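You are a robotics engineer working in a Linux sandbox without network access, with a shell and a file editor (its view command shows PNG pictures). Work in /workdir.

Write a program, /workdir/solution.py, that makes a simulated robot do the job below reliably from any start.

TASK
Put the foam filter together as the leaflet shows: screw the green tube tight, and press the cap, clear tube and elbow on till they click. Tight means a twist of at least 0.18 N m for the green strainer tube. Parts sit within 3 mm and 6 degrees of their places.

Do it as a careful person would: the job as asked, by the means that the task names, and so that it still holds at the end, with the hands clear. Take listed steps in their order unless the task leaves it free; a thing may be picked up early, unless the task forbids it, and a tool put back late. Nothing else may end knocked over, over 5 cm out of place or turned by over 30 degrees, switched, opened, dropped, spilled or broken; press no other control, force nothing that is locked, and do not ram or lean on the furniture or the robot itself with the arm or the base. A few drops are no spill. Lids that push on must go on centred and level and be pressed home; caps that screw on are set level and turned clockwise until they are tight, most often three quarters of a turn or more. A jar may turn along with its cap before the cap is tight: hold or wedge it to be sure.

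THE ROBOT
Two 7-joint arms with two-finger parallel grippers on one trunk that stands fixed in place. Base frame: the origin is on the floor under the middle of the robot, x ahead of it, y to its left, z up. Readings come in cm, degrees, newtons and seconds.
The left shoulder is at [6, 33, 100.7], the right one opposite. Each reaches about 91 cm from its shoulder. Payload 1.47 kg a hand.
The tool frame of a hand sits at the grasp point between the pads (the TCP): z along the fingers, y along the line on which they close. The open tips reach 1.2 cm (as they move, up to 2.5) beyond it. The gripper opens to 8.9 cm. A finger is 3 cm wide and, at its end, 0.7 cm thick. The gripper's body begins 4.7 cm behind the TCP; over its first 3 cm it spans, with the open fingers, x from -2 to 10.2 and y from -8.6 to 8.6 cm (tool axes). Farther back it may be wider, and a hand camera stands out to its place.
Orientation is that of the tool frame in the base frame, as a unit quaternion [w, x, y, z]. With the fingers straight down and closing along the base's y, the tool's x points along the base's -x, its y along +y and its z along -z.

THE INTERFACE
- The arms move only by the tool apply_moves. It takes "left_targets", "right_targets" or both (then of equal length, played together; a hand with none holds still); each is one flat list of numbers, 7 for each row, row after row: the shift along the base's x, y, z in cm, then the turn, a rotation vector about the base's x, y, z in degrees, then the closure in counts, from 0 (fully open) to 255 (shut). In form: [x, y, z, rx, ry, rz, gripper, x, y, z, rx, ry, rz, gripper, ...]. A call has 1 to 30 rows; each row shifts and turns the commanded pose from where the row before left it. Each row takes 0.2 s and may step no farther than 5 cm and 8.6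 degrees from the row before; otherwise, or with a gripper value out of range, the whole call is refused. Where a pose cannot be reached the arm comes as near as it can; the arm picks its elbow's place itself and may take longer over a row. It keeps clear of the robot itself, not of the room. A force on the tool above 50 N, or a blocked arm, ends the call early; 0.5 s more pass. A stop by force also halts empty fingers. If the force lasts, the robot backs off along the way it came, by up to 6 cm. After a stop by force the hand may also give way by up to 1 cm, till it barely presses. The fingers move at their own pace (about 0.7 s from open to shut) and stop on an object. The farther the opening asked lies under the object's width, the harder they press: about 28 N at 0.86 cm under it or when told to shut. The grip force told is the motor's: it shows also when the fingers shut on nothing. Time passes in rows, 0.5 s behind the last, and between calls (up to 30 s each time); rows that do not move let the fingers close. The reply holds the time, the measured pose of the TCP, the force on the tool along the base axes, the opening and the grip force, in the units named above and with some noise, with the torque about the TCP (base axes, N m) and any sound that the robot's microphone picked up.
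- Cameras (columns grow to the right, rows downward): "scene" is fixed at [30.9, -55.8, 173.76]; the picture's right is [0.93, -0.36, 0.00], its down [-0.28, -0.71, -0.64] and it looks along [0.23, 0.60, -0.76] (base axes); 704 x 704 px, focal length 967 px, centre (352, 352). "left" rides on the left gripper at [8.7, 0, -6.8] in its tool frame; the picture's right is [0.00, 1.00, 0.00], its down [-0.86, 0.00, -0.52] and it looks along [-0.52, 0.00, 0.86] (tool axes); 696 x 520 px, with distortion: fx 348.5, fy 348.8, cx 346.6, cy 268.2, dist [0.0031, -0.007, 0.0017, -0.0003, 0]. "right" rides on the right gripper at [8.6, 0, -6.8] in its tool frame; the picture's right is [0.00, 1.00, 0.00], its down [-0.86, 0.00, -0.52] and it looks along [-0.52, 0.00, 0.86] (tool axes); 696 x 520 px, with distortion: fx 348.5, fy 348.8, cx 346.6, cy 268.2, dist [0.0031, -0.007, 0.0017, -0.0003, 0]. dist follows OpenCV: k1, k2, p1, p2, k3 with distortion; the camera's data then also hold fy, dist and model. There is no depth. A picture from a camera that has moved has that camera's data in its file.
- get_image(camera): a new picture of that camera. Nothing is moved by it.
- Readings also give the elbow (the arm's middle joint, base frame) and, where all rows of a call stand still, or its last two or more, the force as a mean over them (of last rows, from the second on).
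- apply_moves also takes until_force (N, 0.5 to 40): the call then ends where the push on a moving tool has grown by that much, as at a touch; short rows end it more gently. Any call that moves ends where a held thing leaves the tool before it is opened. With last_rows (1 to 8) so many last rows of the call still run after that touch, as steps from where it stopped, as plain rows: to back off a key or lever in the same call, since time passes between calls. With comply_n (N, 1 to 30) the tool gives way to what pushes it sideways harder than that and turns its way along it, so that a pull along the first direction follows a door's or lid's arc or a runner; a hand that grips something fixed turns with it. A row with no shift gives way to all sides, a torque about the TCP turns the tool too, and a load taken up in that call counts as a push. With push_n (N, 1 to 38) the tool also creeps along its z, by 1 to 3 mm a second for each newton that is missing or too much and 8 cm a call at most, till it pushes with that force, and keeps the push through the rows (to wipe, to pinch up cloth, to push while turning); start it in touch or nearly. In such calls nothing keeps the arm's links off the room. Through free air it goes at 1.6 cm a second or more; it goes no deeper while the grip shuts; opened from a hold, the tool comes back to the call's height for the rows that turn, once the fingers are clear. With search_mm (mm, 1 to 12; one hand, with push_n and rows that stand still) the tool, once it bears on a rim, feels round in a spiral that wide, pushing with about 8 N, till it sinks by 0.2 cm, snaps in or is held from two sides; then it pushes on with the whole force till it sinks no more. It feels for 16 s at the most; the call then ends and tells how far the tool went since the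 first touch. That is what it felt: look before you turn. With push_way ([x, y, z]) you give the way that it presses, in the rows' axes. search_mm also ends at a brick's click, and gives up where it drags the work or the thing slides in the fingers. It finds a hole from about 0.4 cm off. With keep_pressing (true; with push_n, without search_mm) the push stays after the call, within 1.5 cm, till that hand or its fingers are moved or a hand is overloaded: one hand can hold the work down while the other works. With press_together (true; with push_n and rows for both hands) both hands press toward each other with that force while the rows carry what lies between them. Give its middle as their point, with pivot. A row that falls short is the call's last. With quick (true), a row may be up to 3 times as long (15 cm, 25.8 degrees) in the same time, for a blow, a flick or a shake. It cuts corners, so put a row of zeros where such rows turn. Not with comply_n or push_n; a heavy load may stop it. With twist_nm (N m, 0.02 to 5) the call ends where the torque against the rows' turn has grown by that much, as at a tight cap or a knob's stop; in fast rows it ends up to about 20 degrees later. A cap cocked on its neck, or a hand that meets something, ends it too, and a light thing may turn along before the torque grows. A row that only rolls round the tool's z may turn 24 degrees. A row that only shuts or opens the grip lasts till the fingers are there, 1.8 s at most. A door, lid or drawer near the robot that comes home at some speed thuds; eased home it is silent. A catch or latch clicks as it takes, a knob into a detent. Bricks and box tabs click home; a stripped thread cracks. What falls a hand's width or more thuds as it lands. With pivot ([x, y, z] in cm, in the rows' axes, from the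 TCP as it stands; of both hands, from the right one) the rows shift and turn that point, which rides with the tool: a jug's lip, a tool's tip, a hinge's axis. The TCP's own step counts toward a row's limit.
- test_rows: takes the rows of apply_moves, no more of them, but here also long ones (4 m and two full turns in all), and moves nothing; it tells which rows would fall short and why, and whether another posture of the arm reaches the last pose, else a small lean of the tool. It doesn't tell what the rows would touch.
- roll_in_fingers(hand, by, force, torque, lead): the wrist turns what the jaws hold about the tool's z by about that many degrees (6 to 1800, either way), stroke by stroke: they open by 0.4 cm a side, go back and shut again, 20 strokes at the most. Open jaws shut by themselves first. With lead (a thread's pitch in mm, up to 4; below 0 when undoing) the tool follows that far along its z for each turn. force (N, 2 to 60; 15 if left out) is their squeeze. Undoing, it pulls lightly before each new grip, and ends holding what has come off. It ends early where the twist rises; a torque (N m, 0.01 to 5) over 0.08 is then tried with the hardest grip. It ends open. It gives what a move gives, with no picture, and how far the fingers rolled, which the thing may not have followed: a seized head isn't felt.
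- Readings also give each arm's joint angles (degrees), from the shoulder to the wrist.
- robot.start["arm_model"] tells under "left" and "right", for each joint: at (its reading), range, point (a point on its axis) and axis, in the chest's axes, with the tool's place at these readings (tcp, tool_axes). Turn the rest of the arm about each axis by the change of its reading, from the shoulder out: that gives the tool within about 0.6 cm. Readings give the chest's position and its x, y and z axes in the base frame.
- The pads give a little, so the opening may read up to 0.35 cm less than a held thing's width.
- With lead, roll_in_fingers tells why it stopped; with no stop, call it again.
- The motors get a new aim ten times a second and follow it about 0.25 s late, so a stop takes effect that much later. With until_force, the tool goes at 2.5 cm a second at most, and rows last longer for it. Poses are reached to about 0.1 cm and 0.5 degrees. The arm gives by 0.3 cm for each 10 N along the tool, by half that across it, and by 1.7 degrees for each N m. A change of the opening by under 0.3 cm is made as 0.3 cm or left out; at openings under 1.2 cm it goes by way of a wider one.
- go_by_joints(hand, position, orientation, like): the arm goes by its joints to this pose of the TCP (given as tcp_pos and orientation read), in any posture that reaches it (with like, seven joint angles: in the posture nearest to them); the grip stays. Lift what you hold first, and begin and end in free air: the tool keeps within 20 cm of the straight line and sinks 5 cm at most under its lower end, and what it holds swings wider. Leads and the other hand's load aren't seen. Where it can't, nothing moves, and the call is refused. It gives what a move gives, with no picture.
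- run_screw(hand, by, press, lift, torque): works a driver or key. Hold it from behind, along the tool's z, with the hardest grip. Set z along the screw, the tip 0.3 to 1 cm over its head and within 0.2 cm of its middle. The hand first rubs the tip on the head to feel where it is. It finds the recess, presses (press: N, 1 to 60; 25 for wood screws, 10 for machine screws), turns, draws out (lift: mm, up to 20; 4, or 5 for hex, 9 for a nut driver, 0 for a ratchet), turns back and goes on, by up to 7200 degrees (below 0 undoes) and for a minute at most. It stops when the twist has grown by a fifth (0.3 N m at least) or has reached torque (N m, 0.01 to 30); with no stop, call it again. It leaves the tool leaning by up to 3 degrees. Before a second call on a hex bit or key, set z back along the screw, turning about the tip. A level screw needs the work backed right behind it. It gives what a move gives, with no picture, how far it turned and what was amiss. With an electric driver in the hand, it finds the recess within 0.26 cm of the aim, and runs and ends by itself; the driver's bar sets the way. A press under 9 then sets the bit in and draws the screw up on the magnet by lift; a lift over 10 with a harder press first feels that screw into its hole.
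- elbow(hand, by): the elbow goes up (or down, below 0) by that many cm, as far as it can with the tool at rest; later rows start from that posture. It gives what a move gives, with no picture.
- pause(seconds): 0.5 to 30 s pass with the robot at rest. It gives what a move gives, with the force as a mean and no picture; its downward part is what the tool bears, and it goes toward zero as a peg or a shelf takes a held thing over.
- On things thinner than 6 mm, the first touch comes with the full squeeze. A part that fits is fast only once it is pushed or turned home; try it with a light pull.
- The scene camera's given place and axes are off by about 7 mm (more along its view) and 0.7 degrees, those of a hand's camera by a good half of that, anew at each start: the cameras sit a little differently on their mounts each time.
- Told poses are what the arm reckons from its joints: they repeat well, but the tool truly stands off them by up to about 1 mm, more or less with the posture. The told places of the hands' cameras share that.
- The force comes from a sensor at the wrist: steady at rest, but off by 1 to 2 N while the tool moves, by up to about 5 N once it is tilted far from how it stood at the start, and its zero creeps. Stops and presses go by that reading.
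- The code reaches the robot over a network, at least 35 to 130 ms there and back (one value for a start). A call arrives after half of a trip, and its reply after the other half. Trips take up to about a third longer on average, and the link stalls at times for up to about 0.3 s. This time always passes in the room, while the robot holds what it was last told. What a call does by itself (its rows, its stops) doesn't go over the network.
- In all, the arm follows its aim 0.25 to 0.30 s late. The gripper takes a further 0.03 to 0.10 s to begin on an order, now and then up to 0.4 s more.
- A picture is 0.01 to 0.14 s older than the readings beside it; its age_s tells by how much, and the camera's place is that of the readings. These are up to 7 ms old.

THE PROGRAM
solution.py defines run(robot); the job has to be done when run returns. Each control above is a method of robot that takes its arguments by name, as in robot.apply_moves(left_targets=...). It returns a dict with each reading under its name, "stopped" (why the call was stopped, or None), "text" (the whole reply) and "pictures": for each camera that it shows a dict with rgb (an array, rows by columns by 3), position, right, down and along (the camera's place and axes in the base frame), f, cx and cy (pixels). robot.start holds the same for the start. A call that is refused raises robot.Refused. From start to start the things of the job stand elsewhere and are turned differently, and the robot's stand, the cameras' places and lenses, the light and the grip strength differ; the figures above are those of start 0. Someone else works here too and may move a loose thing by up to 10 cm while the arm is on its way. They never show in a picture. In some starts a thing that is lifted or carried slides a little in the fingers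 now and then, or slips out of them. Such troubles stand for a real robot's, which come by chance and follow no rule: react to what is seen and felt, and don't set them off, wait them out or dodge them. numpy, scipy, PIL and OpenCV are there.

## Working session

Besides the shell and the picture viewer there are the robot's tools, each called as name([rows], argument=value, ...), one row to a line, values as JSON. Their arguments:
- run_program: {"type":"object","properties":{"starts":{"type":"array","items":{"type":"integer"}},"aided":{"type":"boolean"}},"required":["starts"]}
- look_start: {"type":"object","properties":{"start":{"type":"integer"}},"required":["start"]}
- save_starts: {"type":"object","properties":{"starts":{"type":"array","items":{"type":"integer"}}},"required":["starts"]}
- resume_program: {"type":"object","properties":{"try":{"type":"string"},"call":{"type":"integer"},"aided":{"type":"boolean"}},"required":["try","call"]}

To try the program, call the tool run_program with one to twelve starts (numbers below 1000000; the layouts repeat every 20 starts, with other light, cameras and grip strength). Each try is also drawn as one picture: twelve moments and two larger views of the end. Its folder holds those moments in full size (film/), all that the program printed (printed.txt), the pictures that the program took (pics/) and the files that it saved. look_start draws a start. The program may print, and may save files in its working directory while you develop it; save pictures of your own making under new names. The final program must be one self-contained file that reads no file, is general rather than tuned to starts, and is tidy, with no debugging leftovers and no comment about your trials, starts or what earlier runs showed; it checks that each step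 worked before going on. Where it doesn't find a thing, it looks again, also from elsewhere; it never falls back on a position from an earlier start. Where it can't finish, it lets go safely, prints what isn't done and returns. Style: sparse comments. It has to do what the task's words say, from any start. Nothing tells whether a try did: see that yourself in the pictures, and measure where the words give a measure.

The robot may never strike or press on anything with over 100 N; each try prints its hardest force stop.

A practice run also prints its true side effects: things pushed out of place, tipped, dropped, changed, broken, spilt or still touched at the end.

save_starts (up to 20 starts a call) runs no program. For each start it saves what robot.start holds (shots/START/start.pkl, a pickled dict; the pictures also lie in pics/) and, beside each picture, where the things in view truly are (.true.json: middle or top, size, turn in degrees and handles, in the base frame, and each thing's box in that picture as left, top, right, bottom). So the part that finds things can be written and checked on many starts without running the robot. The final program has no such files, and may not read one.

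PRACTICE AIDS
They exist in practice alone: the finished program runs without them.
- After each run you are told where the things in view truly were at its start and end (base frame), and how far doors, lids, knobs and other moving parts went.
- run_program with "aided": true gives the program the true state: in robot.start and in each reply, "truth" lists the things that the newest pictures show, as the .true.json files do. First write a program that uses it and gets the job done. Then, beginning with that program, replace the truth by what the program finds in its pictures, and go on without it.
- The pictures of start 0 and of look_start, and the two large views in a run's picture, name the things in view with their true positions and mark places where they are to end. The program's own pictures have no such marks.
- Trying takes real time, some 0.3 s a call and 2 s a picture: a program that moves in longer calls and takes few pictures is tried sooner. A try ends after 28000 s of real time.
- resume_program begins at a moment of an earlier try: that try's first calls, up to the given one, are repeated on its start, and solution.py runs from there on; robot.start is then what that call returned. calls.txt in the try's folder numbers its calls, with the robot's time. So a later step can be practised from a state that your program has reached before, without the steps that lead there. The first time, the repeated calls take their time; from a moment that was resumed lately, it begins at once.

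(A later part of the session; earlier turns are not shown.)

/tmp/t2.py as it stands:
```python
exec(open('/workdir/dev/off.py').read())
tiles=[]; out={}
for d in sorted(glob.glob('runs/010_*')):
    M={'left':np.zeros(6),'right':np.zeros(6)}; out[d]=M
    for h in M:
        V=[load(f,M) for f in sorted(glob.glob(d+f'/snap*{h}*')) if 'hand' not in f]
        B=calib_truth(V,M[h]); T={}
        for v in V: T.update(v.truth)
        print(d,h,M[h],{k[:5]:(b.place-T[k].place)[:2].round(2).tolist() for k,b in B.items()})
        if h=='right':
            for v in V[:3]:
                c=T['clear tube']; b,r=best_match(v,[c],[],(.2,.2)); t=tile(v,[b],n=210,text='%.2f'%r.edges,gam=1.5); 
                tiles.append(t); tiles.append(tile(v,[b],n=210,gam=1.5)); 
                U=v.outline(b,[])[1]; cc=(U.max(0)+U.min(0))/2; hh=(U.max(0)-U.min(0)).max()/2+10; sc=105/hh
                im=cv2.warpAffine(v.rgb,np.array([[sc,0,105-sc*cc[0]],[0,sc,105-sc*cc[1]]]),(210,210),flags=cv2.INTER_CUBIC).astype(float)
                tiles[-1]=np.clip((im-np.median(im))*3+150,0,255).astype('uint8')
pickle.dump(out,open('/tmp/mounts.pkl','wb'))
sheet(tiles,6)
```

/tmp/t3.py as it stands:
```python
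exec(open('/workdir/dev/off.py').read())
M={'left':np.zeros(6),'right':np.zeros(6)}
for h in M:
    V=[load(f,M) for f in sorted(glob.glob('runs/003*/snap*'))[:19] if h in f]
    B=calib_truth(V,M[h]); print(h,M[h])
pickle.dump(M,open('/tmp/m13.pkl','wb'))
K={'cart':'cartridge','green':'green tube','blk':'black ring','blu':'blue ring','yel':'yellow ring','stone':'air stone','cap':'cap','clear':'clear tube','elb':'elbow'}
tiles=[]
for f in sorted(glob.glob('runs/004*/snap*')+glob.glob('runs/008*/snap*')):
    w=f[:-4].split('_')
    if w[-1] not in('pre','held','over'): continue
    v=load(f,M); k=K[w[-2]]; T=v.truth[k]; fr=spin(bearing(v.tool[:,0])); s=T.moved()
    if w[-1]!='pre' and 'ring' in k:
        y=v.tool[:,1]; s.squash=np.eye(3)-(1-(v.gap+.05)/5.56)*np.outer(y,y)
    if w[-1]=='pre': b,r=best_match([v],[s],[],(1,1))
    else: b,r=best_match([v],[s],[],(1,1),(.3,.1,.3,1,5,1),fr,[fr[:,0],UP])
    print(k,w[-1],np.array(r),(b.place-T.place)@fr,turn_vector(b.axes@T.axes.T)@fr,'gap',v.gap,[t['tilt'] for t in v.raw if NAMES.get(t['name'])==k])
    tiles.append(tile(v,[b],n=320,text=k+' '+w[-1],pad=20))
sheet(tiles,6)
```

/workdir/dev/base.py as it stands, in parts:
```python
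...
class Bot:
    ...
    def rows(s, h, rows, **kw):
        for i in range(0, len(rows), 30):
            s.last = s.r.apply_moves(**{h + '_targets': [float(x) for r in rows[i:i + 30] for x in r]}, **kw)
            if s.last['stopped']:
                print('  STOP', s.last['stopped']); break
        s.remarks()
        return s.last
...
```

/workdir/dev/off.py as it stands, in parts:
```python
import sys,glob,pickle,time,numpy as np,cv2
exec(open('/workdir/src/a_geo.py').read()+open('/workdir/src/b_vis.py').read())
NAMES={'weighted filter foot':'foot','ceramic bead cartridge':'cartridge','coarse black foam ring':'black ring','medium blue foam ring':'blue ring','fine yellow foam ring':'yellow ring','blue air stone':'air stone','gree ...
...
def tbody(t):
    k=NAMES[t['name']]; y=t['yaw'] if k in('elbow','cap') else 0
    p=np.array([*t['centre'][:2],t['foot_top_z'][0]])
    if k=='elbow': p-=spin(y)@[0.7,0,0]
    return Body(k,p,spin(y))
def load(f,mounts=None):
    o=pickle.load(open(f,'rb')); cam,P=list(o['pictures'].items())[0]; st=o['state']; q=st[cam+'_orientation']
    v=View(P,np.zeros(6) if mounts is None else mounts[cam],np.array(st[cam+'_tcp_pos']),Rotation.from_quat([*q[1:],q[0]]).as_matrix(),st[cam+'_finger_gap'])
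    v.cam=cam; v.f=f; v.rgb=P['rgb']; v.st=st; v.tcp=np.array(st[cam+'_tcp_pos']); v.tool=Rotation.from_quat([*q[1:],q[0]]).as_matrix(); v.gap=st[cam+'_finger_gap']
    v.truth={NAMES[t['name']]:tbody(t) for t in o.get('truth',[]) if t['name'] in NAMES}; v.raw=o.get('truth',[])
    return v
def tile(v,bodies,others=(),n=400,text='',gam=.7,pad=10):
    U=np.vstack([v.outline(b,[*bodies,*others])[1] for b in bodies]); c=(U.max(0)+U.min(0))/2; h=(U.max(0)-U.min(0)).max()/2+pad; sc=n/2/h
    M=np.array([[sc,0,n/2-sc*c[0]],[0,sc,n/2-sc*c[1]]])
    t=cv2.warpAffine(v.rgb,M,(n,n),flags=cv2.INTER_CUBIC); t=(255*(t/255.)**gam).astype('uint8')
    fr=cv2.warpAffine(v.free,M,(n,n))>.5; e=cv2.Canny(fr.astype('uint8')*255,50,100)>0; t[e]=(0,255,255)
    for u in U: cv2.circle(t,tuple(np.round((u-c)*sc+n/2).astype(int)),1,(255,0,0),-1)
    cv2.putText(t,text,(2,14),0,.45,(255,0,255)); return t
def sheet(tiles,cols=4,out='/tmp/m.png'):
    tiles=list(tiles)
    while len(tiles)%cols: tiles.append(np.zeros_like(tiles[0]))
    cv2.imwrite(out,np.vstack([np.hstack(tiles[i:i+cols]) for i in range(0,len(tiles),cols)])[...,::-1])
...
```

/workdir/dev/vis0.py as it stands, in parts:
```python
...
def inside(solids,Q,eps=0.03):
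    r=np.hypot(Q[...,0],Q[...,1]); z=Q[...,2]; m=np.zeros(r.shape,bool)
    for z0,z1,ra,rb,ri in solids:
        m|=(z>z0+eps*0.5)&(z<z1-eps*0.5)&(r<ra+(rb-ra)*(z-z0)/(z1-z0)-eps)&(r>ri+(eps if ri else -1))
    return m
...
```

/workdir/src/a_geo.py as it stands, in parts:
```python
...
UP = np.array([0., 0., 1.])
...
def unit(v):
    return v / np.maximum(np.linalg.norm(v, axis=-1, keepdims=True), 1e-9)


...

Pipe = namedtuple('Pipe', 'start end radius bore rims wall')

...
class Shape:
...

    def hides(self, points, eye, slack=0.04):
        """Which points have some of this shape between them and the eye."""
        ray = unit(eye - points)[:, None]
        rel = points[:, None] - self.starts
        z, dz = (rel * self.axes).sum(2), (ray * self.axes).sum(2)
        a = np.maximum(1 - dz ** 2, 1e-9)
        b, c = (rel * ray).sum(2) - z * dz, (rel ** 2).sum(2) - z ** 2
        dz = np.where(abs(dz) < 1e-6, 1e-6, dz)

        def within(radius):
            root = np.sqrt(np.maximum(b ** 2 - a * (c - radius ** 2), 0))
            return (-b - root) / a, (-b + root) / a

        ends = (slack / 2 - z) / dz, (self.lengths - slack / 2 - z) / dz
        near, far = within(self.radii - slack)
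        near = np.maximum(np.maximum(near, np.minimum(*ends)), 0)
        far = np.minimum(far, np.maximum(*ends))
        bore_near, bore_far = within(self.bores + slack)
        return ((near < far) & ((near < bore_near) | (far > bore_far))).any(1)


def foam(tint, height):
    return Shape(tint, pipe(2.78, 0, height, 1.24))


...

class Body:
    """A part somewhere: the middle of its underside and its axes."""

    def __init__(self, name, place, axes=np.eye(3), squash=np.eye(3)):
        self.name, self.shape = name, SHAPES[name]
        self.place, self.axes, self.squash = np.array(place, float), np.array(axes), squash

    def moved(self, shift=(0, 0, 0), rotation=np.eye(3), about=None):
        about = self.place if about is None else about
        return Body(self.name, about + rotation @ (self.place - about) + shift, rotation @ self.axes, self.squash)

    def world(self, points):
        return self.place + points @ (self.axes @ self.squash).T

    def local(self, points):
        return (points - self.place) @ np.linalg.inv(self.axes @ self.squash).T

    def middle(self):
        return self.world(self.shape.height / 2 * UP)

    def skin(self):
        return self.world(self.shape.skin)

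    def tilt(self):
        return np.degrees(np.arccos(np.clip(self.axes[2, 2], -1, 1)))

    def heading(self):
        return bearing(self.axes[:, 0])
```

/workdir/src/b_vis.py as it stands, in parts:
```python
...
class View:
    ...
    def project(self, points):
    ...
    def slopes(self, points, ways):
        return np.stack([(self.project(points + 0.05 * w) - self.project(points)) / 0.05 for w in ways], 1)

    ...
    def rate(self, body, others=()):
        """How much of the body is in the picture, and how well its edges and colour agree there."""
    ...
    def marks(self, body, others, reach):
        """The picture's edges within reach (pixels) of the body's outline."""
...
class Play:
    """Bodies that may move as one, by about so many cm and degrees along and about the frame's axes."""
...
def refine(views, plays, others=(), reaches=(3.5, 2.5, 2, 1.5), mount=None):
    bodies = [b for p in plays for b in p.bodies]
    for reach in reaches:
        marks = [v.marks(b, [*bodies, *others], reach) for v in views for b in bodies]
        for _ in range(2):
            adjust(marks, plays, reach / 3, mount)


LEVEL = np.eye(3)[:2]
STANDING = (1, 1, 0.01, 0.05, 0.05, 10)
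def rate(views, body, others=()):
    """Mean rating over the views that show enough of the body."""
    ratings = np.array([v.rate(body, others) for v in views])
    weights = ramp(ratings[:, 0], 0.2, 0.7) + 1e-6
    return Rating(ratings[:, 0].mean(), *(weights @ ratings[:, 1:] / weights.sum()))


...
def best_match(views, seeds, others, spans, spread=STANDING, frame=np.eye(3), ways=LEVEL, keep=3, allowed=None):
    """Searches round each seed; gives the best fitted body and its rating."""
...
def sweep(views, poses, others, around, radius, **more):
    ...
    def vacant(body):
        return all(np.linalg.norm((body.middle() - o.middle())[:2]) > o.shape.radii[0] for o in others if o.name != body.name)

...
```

View /tmp/m.png

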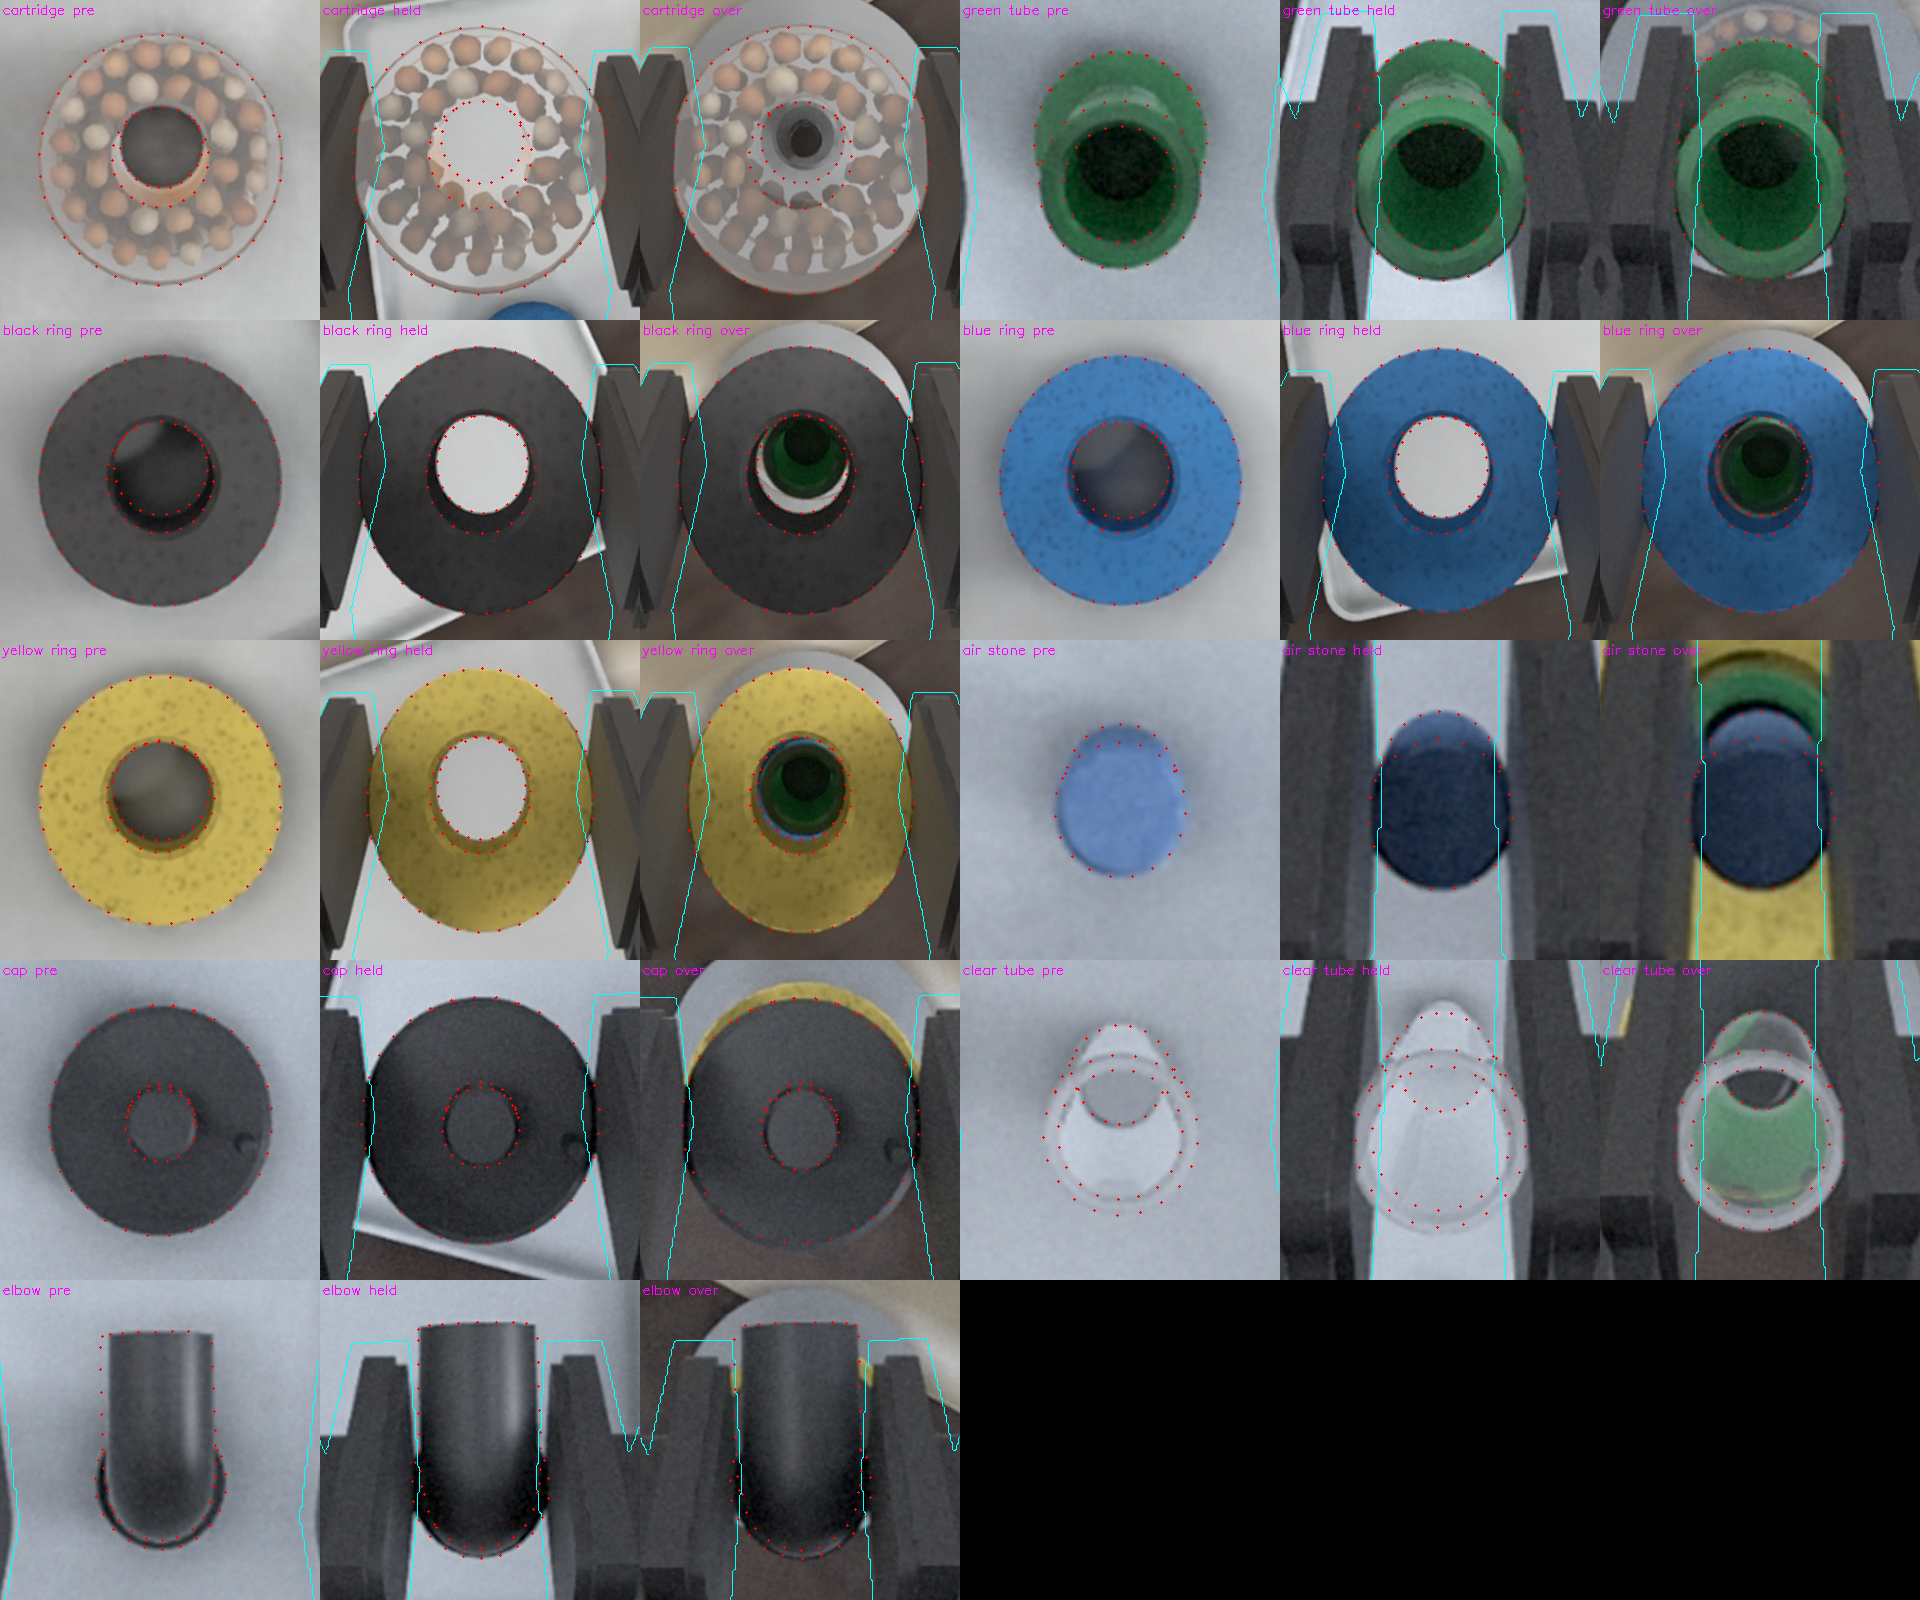

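```bash
cd /workdir && python3 - <<'EOF'
s=open('src/a_geo.py').read()
a=s.index("Pipe = namedtuple"); b=s.index("    def hides(")
s=s[:a]+'''def on_axis(place):
    return np.array(place, float) if np.ndim(place) else place * UP


def pipe(radius, start, end, bore=0., wall=True):
    return radius, on_axis(start), on_axis(end), bore, wall


def circle(radius, centre, axis=UP, count=None):
    """Rows of a point on the circle and the tangent there."""
    count = count or int(14 + 8 * radius)
    a = (np.arange(count)[:, None] + 0.5) * 2 * np.pi / count
    across = np.cross([0, 1, 0], axis)
    out = np.cos(a) * across + np.sin(a) * np.cross(axis, across)
    return np.hstack([on_axis(centre) + radius * out, np.cross(axis, out)])


class Shape:
    """A part as pipes and rims, with sample points on its walls, skin and inside."""

    def __init__(self, tint, pipes, rims, opaque=True):
        self.tint, self.opaque = tint, opaque
        self.rims = np.vstack([circle(*rim) for rim in rims])
        self.radii, self.starts, ends, self.bores, _ = (np.array(column) for column in zip(*pipes))
        self.axes, self.lengths = unit(ends - self.starts), np.linalg.norm(ends - self.starts, axis=1)
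        walls, core, skin = [], [], []
        for (radius, start, _, bore, wall), axis, length in zip(pipes, self.axes, self.lengths):
            if wall:
                count = int(length / 0.4) + 1
                centres = start + (np.arange(count)[:, None] + 0.5) * length / count * axis
                walls += [[*c, *axis, radius] for c in centres]
                inner = (radius + bore) / 2 if bore else 0.65 * radius
                core += [circle(inner, c, axis, int(4 + 3 * radius)) for c in centres[::3]]
                skin += [circle(radius, start + s * axis, axis, int(6 + 4 * radius))
                         for s in np.linspace(0, length, int(length) + 2)]
        self.walls, self.core, self.skin = np.array(walls), np.vstack(core)[:, :3], np.vstack(skin)[:, :3]
        self.height, self.radius = self.skin[:, 2].max(), self.radii[0]
        self.round = not ends[:, :2].any()

'''+s[b:]
a=s.index("def foam("); b=s.index("class Body:")
s=s[:a]+'''def foam(tint, height, r=2.78, ri=1.24, rc=1.4, c=0.15):
    return Shape(tint, [pipe(r, 0, height, rc), pipe(1.6, c, height - c, ri, wall=False)],
                 [(r, 0), (r, height), (ri, c), (ri, height - c), (rc, 0), (rc, height)])


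def elbow(collar=1.2, hc=1.2, radius=0.9, level=2.8, bend=1.2, spout=2.6):
    arc = [(bend * (1 - np.cos(a)), 0, level - bend * (1 - np.sin(a))) for a in np.radians([0, 22, 45, 68, 90])]
    line = [hc, *arc, (spout, 0, level)]
    return Shape('dark', [pipe(collar, 0, hc)] + [pipe(radius, a, b) for a, b in zip(line, line[1:])],
                 [(collar, 0), (collar, hc), (radius, line[1]), (radius, line[-1], np.array([1., 0, 0]))])


def cap(r=2.29, h=1.3, rt=2.1, ht=1.5, rs=0.68, hs=2.4):
    return Shape('dark', [pipe(r, 0, h), pipe(rt, h, ht, wall=False), pipe(rs, ht, hs)], [(r, 0), (r, h), (rs, ht), (rs, hs)])


def foot(r=5.3, h=0.9, rp=1.06, h0=2.0, h1=4.35, rs=0.49, h2=4.55, h3=5.8):
    return Shape('grey', [pipe(r, 0, h), pipe(2.4, h, 1.6, wall=False), pipe(rp, h0, h1), pipe(0.88, h1, h2, wall=False), pipe(rs, h2, h3)],
                 [(r, 0), (r, h), (rp, h0), (rp, h1), (rs, h2), (rs, h3)])


def tube(tint, r, h, bore, **more):
    return Shape(tint, [pipe(r, 0, h, bore)], [(r, 0), (r, h), (bore, 0), (bore, h)], **more)


def green(rf=1.89, hf=0.75, r=1.185, h=7.35, ri=0.82):
    return Shape('green', [pipe(rf, 0, hf), pipe(r, hf, h, ri)], [(rf, 0), (rf, hf), (r, h), (ri, h)])


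def stone(r=0.71, h=3.0):
    return Shape('blue', [pipe(r, 0, h)], [(r, 0), (r, h)])


SHAPES = {
    'foot': foot(),
    'cartridge': tube('beads', 2.8, 2.6, 1.12),
    'green tube': green(),
    'black ring': foam('dark', 2.2),
    'blue ring': foam('blue', 1.8),
    'yellow ring': foam('yellow', 1.6),
    'air stone': stone(),
    'cap': cap(),
    'clear tube': tube('grey', 0.89, 6, 0.72, opaque=False),
    'elbow': elbow(),
}


'''+s[b:]
open('src/a_geo.py','w').write(s)
s=open('src/b_vis.py').read()
s=s.replace("o.shape.radii[0]","o.shape.radius")
open('src/b_vis.py','w').write(s)
EOF
cat > dev/fitdims.py <<'EOF'
exec(open('/workdir/dev/off.py').read())
from scipy.optimize import minimize
M=pickle.load(open('/tmp/m13.pkl','rb')); MM=pickle.load(open('/tmp/mounts.pkl','rb'))
V=[load(f,M) for f in sorted(glob.glob('runs/003*/snap*'))[2:25]+glob.glob('runs/00[48]*/snap*_pre.pkl')]
for d in MM: V+=[load(f,MM[d]) for f in glob.glob(d+'/snap*') if 'cal' in f or 'foot' in f]
def job(k,make,x0,far=19):
    C=[]
    for v in V:
        if k in v.truth and v.truth[k].place[2]<75.5 and np.linalg.norm(v.truth[k].middle()-v.eye)<far and v.rate(v.truth[k],list(v.truth.values())).share>.6:
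            O=[b for n,b in v.truth.items() if n!=k and np.linalg.norm(b.place-v.truth[k].place)<13]
            b,r=best_match([v],[v.truth[k]],O,(.5,.5)); C.append((v,b,O))
    x0=np.array(x0,float); x=x0.copy()
    def shape(x):
        S=make(*x); SHAPES[k]=S
        for v,b,O in C: b.shape=S
        return S
    for it in range(5):
        S=shape(x); rows=[]; res=[]; W=[]
        Ss=[make(*(x+1e-3*e)) for e in np.eye(len(x))]
        for v,b,O in C:
            refine([v],[Play([b],STANDING)],O,(2,1.5)); m=v.marks(b,O,2.5 if it<2 else 1.5)
            # local derivative of each mark's point, by nearest point of the nudged shape
            def allpts(T):
                eye=b.local(v.eye); c,ax,r=T.walls[:,:3],T.walls[:,3:6],T.walls[:,6:]
                t=eye-c-((eye-c)*ax).sum(1,keepdims=True)*ax; cos=r/np.linalg.norm(t,axis=1,keepdims=True)
                fr,sd=cos*unit(t),np.sqrt(np.maximum(1-cos**2,0))*np.cross(ax,unit(t))
                return np.vstack([T.rims[:,:3],c+r*(fr+sd),c+r*(fr-sd)])
            uv=v.project(b.world(m.points)); J=[]
            for T in Ss:
                A=allpts(T); D=cdist(m.points,A); i=D.argmin(1); ok=D.min(1)<.003
                J.append(((v.project(b.world(A[i]))-uv)*m.normals).sum(1)/1e-3*ok)
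            J=np.array(J).T; P=(v.slopes(b.world(m.points),LEVEL)*m.normals[:,None]).sum(2)
            r=((uv-m.uv)*m.normals).sum(1); w=m.weights/(1+(r/.7)**2)
            J=J-P@np.linalg.solve(P.T@(P*w[:,None]),P.T@(J*w[:,None]))
            rows.append(J); res.append(r); W.append(w)
        J,r,w=np.vstack(rows),np.concatenate(res),np.concatenate(W)
        H=J.T@(J*w[:,None])+np.eye(len(x))/.15**2
        x=x-np.linalg.solve(H,J.T@(w*r)+(x-x0)/.15**2)
    print(k,len(C),x.round(3).tolist(),'sd',np.sqrt(np.diag(np.linalg.inv(H))),'res',np.median(abs(r)).round(2)); shape(x)
    return [tile(v,[b],O,n=320,text=k) for v,b,O in sorted(C,key=lambda c:np.linalg.norm(c[1].place-c[0].eye))[:3]]
T=[]
T+=job('elbow',elbow,[1.2,1.25,.9,2.81,1.15,2.6],26)
T+=job('cap',cap,[2.29,1.3,2.1,1.5,.68,2.4],26)
T+=job('foot',foot,[5.3,.9,1.06,2,4.35,.49,4.55,5.8],26)
T+=job('green tube',green,[1.89,.75,1.185,7.35,.82],26)
T+=job('air stone',stone,[.71,3.01],26)
T+=job('clear tube',lambda *x:tube('grey',*x,opaque=False),[.89,6.01,.72],24)
T+=job('cartridge',lambda *x:tube('beads',*x),[2.8,2.6,1.12],22)
T+=job('blue ring',lambda *x:foam('blue',*x),[1.8,2.78,1.24,1.4,.15],22)
T+=job('yellow ring',lambda *x:foam('yellow',*x),[1.61,2.78,1.24,1.4,.15],22)
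T+=job('black ring',lambda *x:foam('dark',*x),[2.2,2.78,1.24,1.4,.15],22)
sheet(T,6)
EOF
python3 dev/fitdims.py
```

```text
elbow 13 [1.171, 1.256, 0.898, 2.717, 1.182, 2.611] sd [0.   0.03 0.   0.03 0.04 0.01] res 0.3
cap 7 [2.298, 1.125, 2.1, 1.344, 0.684, 2.249] sd [0.   0.02 0.15 0.02 0.   0.02] res 0.21
foot 17 [5.348, 0.778, 1.057, 1.893, 4.307, 0.488, 4.527, 5.544] sd [0.01 0.02 0.   0.04 0.02 0.   0.02 0.03] res 0.19
green tube 11 [1.898, 0.647, 1.188, 7.298, 0.818] sd [0.   0.02 0.   0.01 0.  ] res 0.23
air stone 13 [0.727, 2.778] sd [0.   0.02] res 0.13
clear tube 11 [0.887, 5.988, 0.703] sd [0.   0.01 0.  ] res 0.41
cartridge 7 [2.812, 2.545, 1.124] sd [0.   0.01 0.  ] res 0.39
blue ring 4 [1.703, 2.814, 1.249, 1.408, 0.105] sd [0.02 0.01 0.   0.01 0.02] res 0.13
yellow ring 9 [1.545, 2.804, 1.24, 1.41, 0.124] sd [0.01 0.   0.15 0.   0.01] res 0.21
black ring 6 [2.119, 2.81, 1.248, 1.411, 0.112] sd [0.01 0.   0.   0.01 0.01] res 0.17
```

View /tmp/m.png

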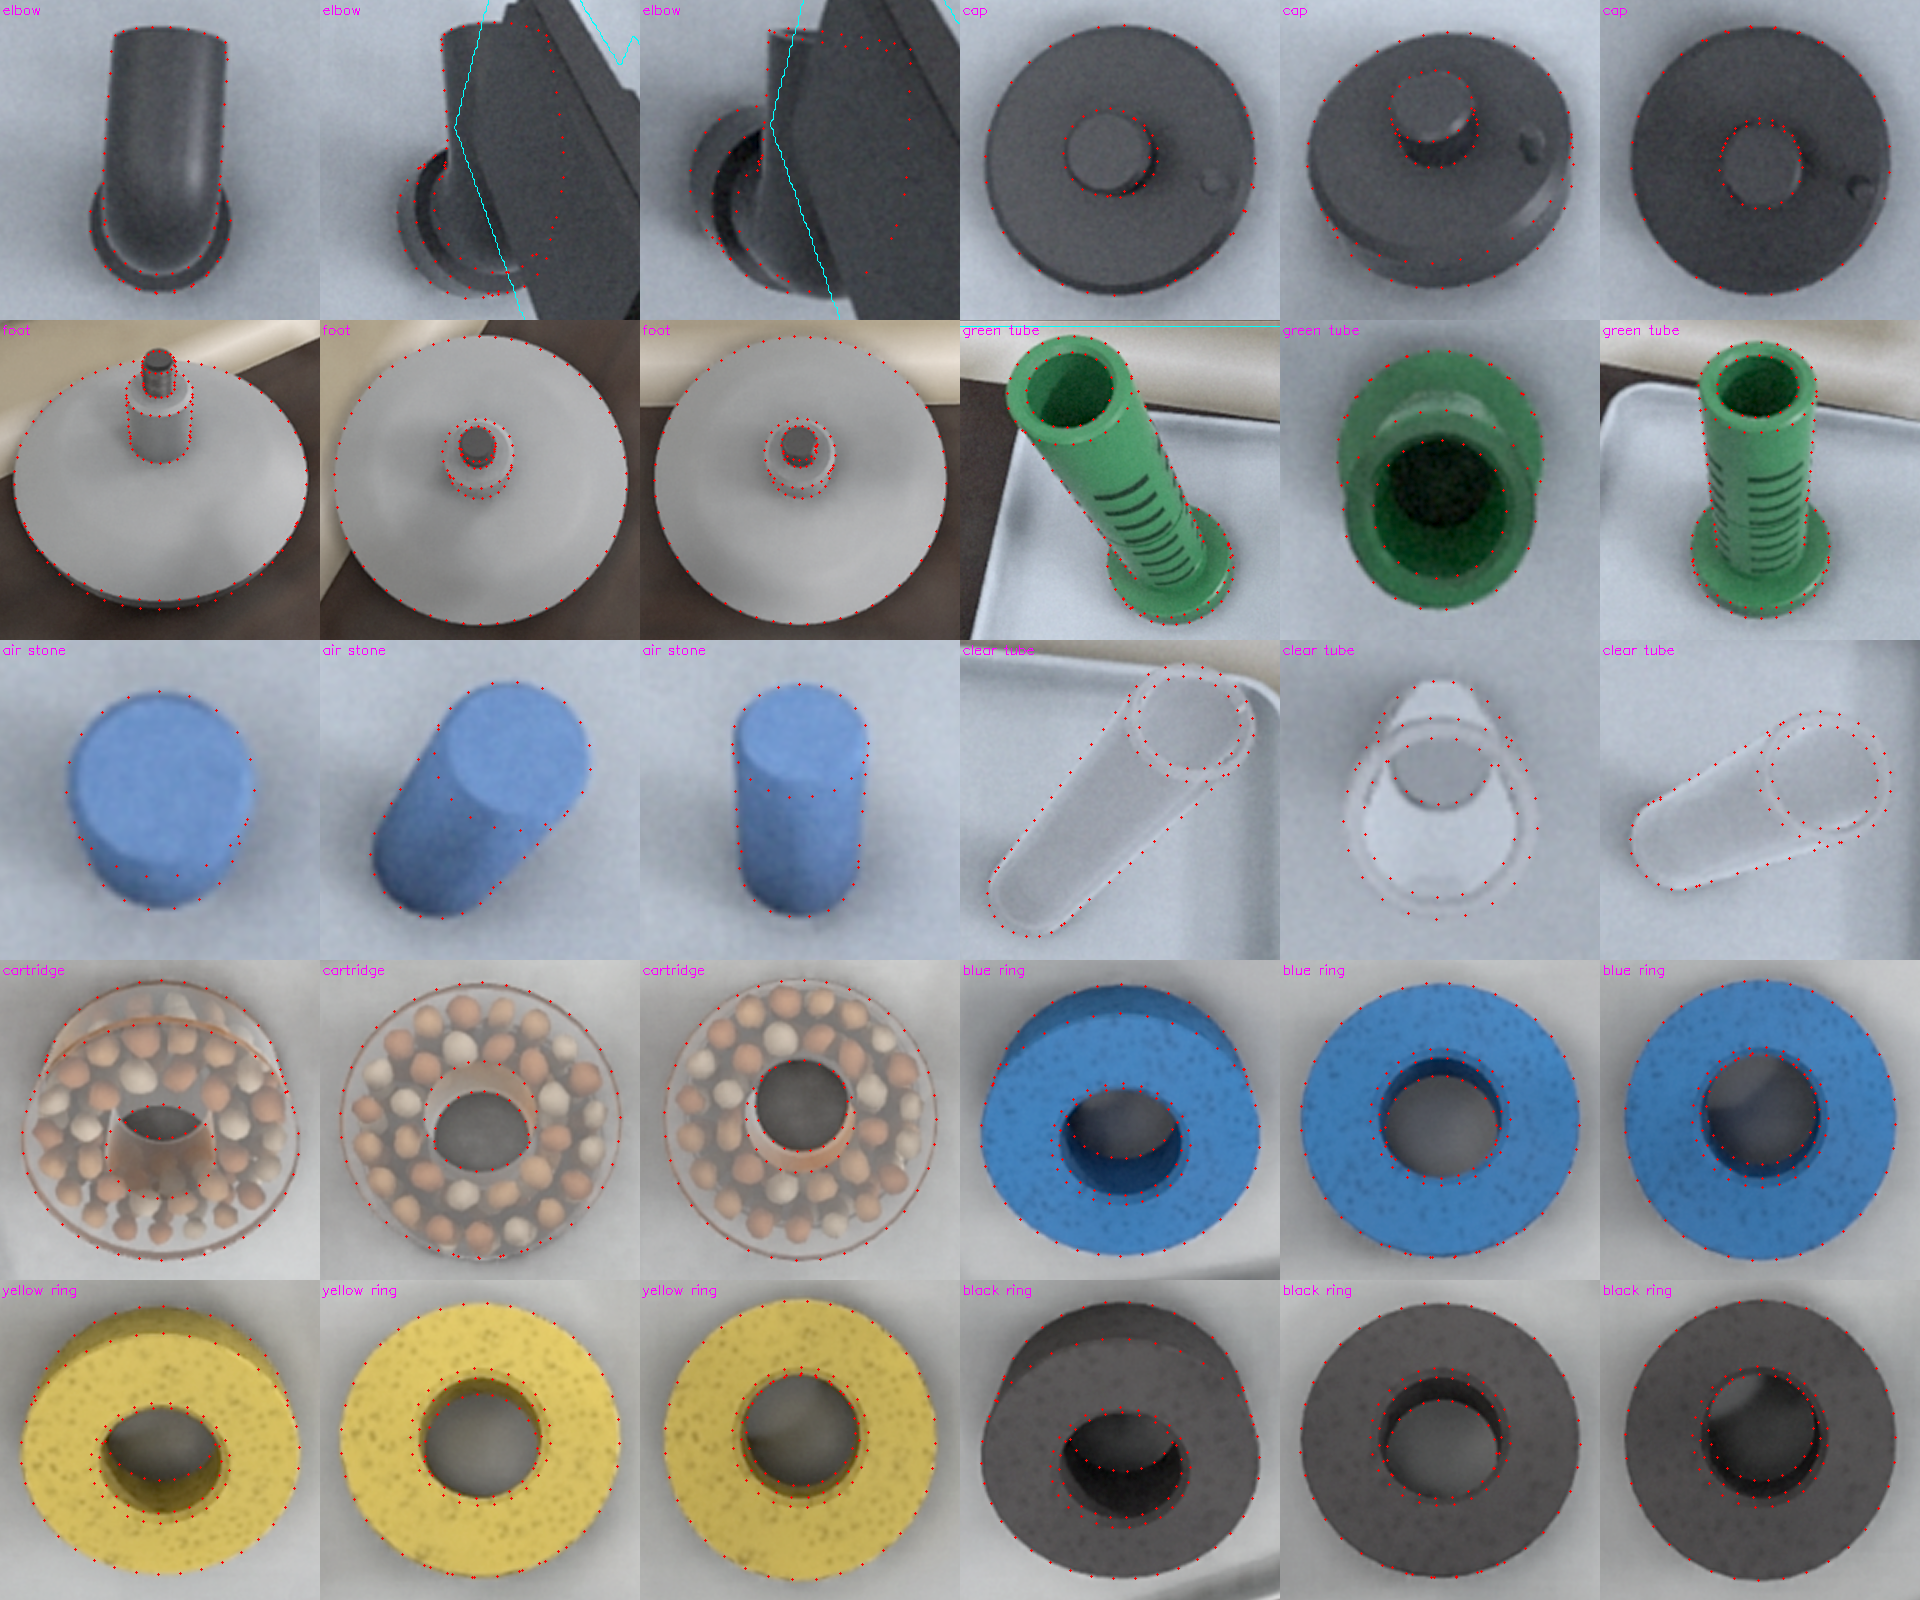

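```bash
cd /workdir && python3 - <<'EOF'
import json
for t in json.load(open('shots/3/pics/000_scene.true.json')): print(t['name'],t['size'],t['foot_top_z'])
s=open('src/a_geo.py').read()
a=s.index("def foam("); b=s.index("class Body:")
s=s[:a]+'''def tube(tint, radius, height, bore, **more):
    rims = [(r, z) for r in (radius, bore) for z in (0, height)]
    return Shape(tint, [pipe(radius, 0, height, bore)], rims, **more)


def foam(tint, height):
    rims = [(r, z) for r, edge in ((2.8, 0.04), (1.4, 0), (1.245, 0.14)) for z in (edge, height - edge)]
    return Shape(tint, [pipe(2.8, 0.04, height - 0.04, 1.4), pipe(1.6, 0.14, height - 0.14, 1.245, wall=False)], rims)


def elbow():
    bend = [(1.2 - 1.2 * np.cos(a), 0, 1.56 + 1.2 * np.sin(a)) for a in np.radians([0, 22, 45, 68, 90])]
    line = [1.25, *bend, (2.6, 0, 2.76)]
    return Shape('dark', [pipe(1.18, 0, 1.25)] + [pipe(0.9, a, b) for a, b in zip(line, line[1:])],
                 [(1.18, 0), (1.18, 1.25), (0.9, line[1]), (0.9, line[-1], np.array([1., 0, 0]))])


SHAPES = {
    'foot': Shape('grey', [pipe(5.33, 0, 0.82), pipe(2.4, 0.82, 1.6, wall=False), pipe(1.055, 1.95, 4.35),
                           pipe(0.88, 4.35, 4.55, wall=False), pipe(0.49, 4.55, 5.65)],
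                  [(5.33, 0), (5.33, 0.82), (1.055, 1.95), (1.055, 4.35), (0.49, 4.55), (0.49, 5.65)]),
    'cartridge': tube('beads', 2.8, 2.58, 1.12),
    'green tube': Shape('green', [pipe(1.9, 0, 0.68), pipe(1.185, 0.68, 7.35, 0.815)],
                        [(1.9, 0), (1.9, 0.68), (1.185, 7.35), (0.815, 7.35)]),
    'black ring': foam('dark', 2.2),
    'blue ring': foam('blue', 1.8),
    'yellow ring': foam('yellow', 1.6),
    'air stone': Shape('blue', [pipe(0.72, 0.08, 2.88)], [(0.72, 0.08), (0.72, 2.88)]),
    'cap': Shape('dark', [pipe(2.29, 0, 1.18), pipe(2.1, 1.18, 1.4, wall=False), pipe(0.68, 1.4, 2.32)],
                 [(2.29, 0), (2.29, 1.18), (0.68, 1.4), (0.68, 2.32)]),
    'clear tube': tube('grey', 0.89, 6, 0.71, opaque=False),
    'elbow': elbow(),
}


'''+s[b:]
open('src/a_geo.py','w').write(s)
EOF
python3 /tmp/t2.py | cut -c1-230; python3 /tmp/t3.py
```

```text
runs/010_start1 left [-0.46 -0.07  0.19  0.02 -0.5   0.66] {'foot': [0.07, -0.08], 'cartr': [0.06, -0.1], 'black': [0.03, -0.06], 'blue ': [0.02, -0.05], 'yello': [0.03, -0.04], 'air s': [0.05, 0.12], 'green': [0.01, -0.1], 'cap':
runs/010_start1 right [-0.22 -0.45  0.16 -0.3   0.27  0.51] {'foot': [0.05, -0.05], 'cartr': [0.03, -0.02], 'black': [0.03, -0.03], 'blue ': [0.03, 0.03], 'yello': [0.04, -0.03], 'air s': [-0.01, -0.07], 'green': [-0.02, -0.07], '
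left [ 0.22  0.46  0.85  0.1  -0.15  0.11]
right [ 0.08 -0.28 -0.17  0.15  0.3   0.4 ]
cartridge pre [1.   0.7  0.96] [ 0.11 -0.03 -0.  ] [-0.    0.   -2.19] gap 7.6 [0]
cartridge held [0.84 0.57 0.8 ] [ 0.13 -0.03  0.04] [0.05 0.62 0.  ] gap 5.47 [0]
cartridge over [0.84 0.68 0.78] [ 0.11 -0.01 -0.07] [ 0.06  0.37 -0.  ] gap 5.47 [0]
green tube pre [1.   0.86 0.99] [ 0.14 -0.03 -0.  ] [ 0.   -0.    0.07] gap 4.45 [0]
green tube held [0.63 0.9  0.97] [ 0.06 -0.08 -0.01] [ 0.02 -0.09 -0.  ] gap 2.37 [0]
green tube over [0.63 0.73 0.99] [ 0.1  -0.05 -0.06] [-0.08 -0.1  -0.  ] gap 2.37 [0]
black ring pre [1.   0.78 0.99] [ 0.12 -0.04  0.  ] [-0.    0.    4.08] gap 7.52 [0]
black ring held [0.9  0.71 0.99] [ 0.12 -0.11 -0.04] [-0.12  0.73  0.06] gap 5.31 [0]
black ring over [0.9  0.71 0.99] [ 0.07 -0.01  0.05] [-0.11  1.01  0.02] gap 5.31 [0]
blue ring pre [1.   0.85 0.99] [ 0.21 -0.09  0.  ] [-0.    0.    3.82] gap 7.65 [0]
blue ring held [0.91 0.76 0.99] [ 0.19 -0.08  0.1 ] [0.09 0.44 0.06] gap 5.15 [0]
blue ring over [0.91 0.78 0.99] [0.19 0.04 0.21] [ 0.24 -0.15  0.06] gap 5.15 [0]
yellow ring pre [1.   0.83 0.99] [ 0.18 -0.11  0.  ] [ 0.    0.   -4.23] gap 7.6 [0]
yellow ring held [0.91 0.77 0.99] [0.16 0.   0.09] [-0.12  0.32  0.34] gap 4.93 [0]
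yellow ring over [0.91 0.75 0.99] [0.16 0.01 0.09] [0.12 0.33 0.23] gap 4.93 [0]
air stone pre [1.   0.79 0.98] [ 0.06 -0.03  0.  ] [-0.   -0.   -0.01] gap 3.36 [0]
air stone held [0.61 0.79 0.98] [ 0.12 -0.03 -0.11] [-0.12  0.41  0.  ] gap 1.44 [0]
air stone over [0.58 0.75 0.98] [ 0.16 -0.01 -0.04] [ 0.01  0.08 -0.  ] gap 1.44 [0]
cap pre [1.   0.72 0.99] [ 0.15 -0.03 -0.  ] [ 0.   -0.    0.97] gap 6.64 [0]
cap held [0.87 0.62 0.99] [ 0.1   0.   -0.06] [ 0.05 -0.32 -0.  ] gap 4.51 [0]
cap over [0.9  0.58 0.99] [ 0.12 -0.03 -0.38] [-0.21 -1.13 -0.  ] gap 4.51 [1]
clear tube pre [1.   0.48 0.99] [ 0.11 -0.12 -0.  ] [ 0.    0.   -0.51] gap 3.84 [0]
clear tube held [0.68 0.34 0.99] [ 0.01 -0.02 -0.58] [-0.21  0.4   0.  ] gap 1.79 [0]
clear tube over [0.63 0.8  0.57] [ 0.07 -0.03  0.02] [-0.27  0.07  0.  ] gap 1.79 [0]
elbow pre [1.   0.75 0.99] [ 0.12 -0.04 -0.  ] [ 0.    0.   -0.37] gap 4.4 [0]
elbow held [0.82 0.67 0.98] [ 0.04 -0.   -0.06] [ 0.07 -0.11  0.02] gap 2.37 [1]
elbow over [0.87 0.44 0.99] [ 0.03 -0.03 -0.03] [ 0.03 -0.26 -0.07] gap 2.37 [0]Traceback (most recent call last):
  File "<stdin>", line 2, in <module>
TypeError: string indices must be integers, not 'str'
Traceback (most recent call last):
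  File "/tmp/t2.py", line 12, in <module>
    c=T['clear tube']; b,r=best_match(v,[c],[],(.2,.2)); t=tile(v,[b],n=210,text='%.2f'%r.edges,gam=1.5);
                           ~~~~~~~~~~^^^^^^^^^^^^^^^^^^
  File "<string>", line 453, in best_match
  File "<string>", line 453, in <genexpr>
  File "<string>", line 444, in scan
TypeError: 'View' object is not iterable
```

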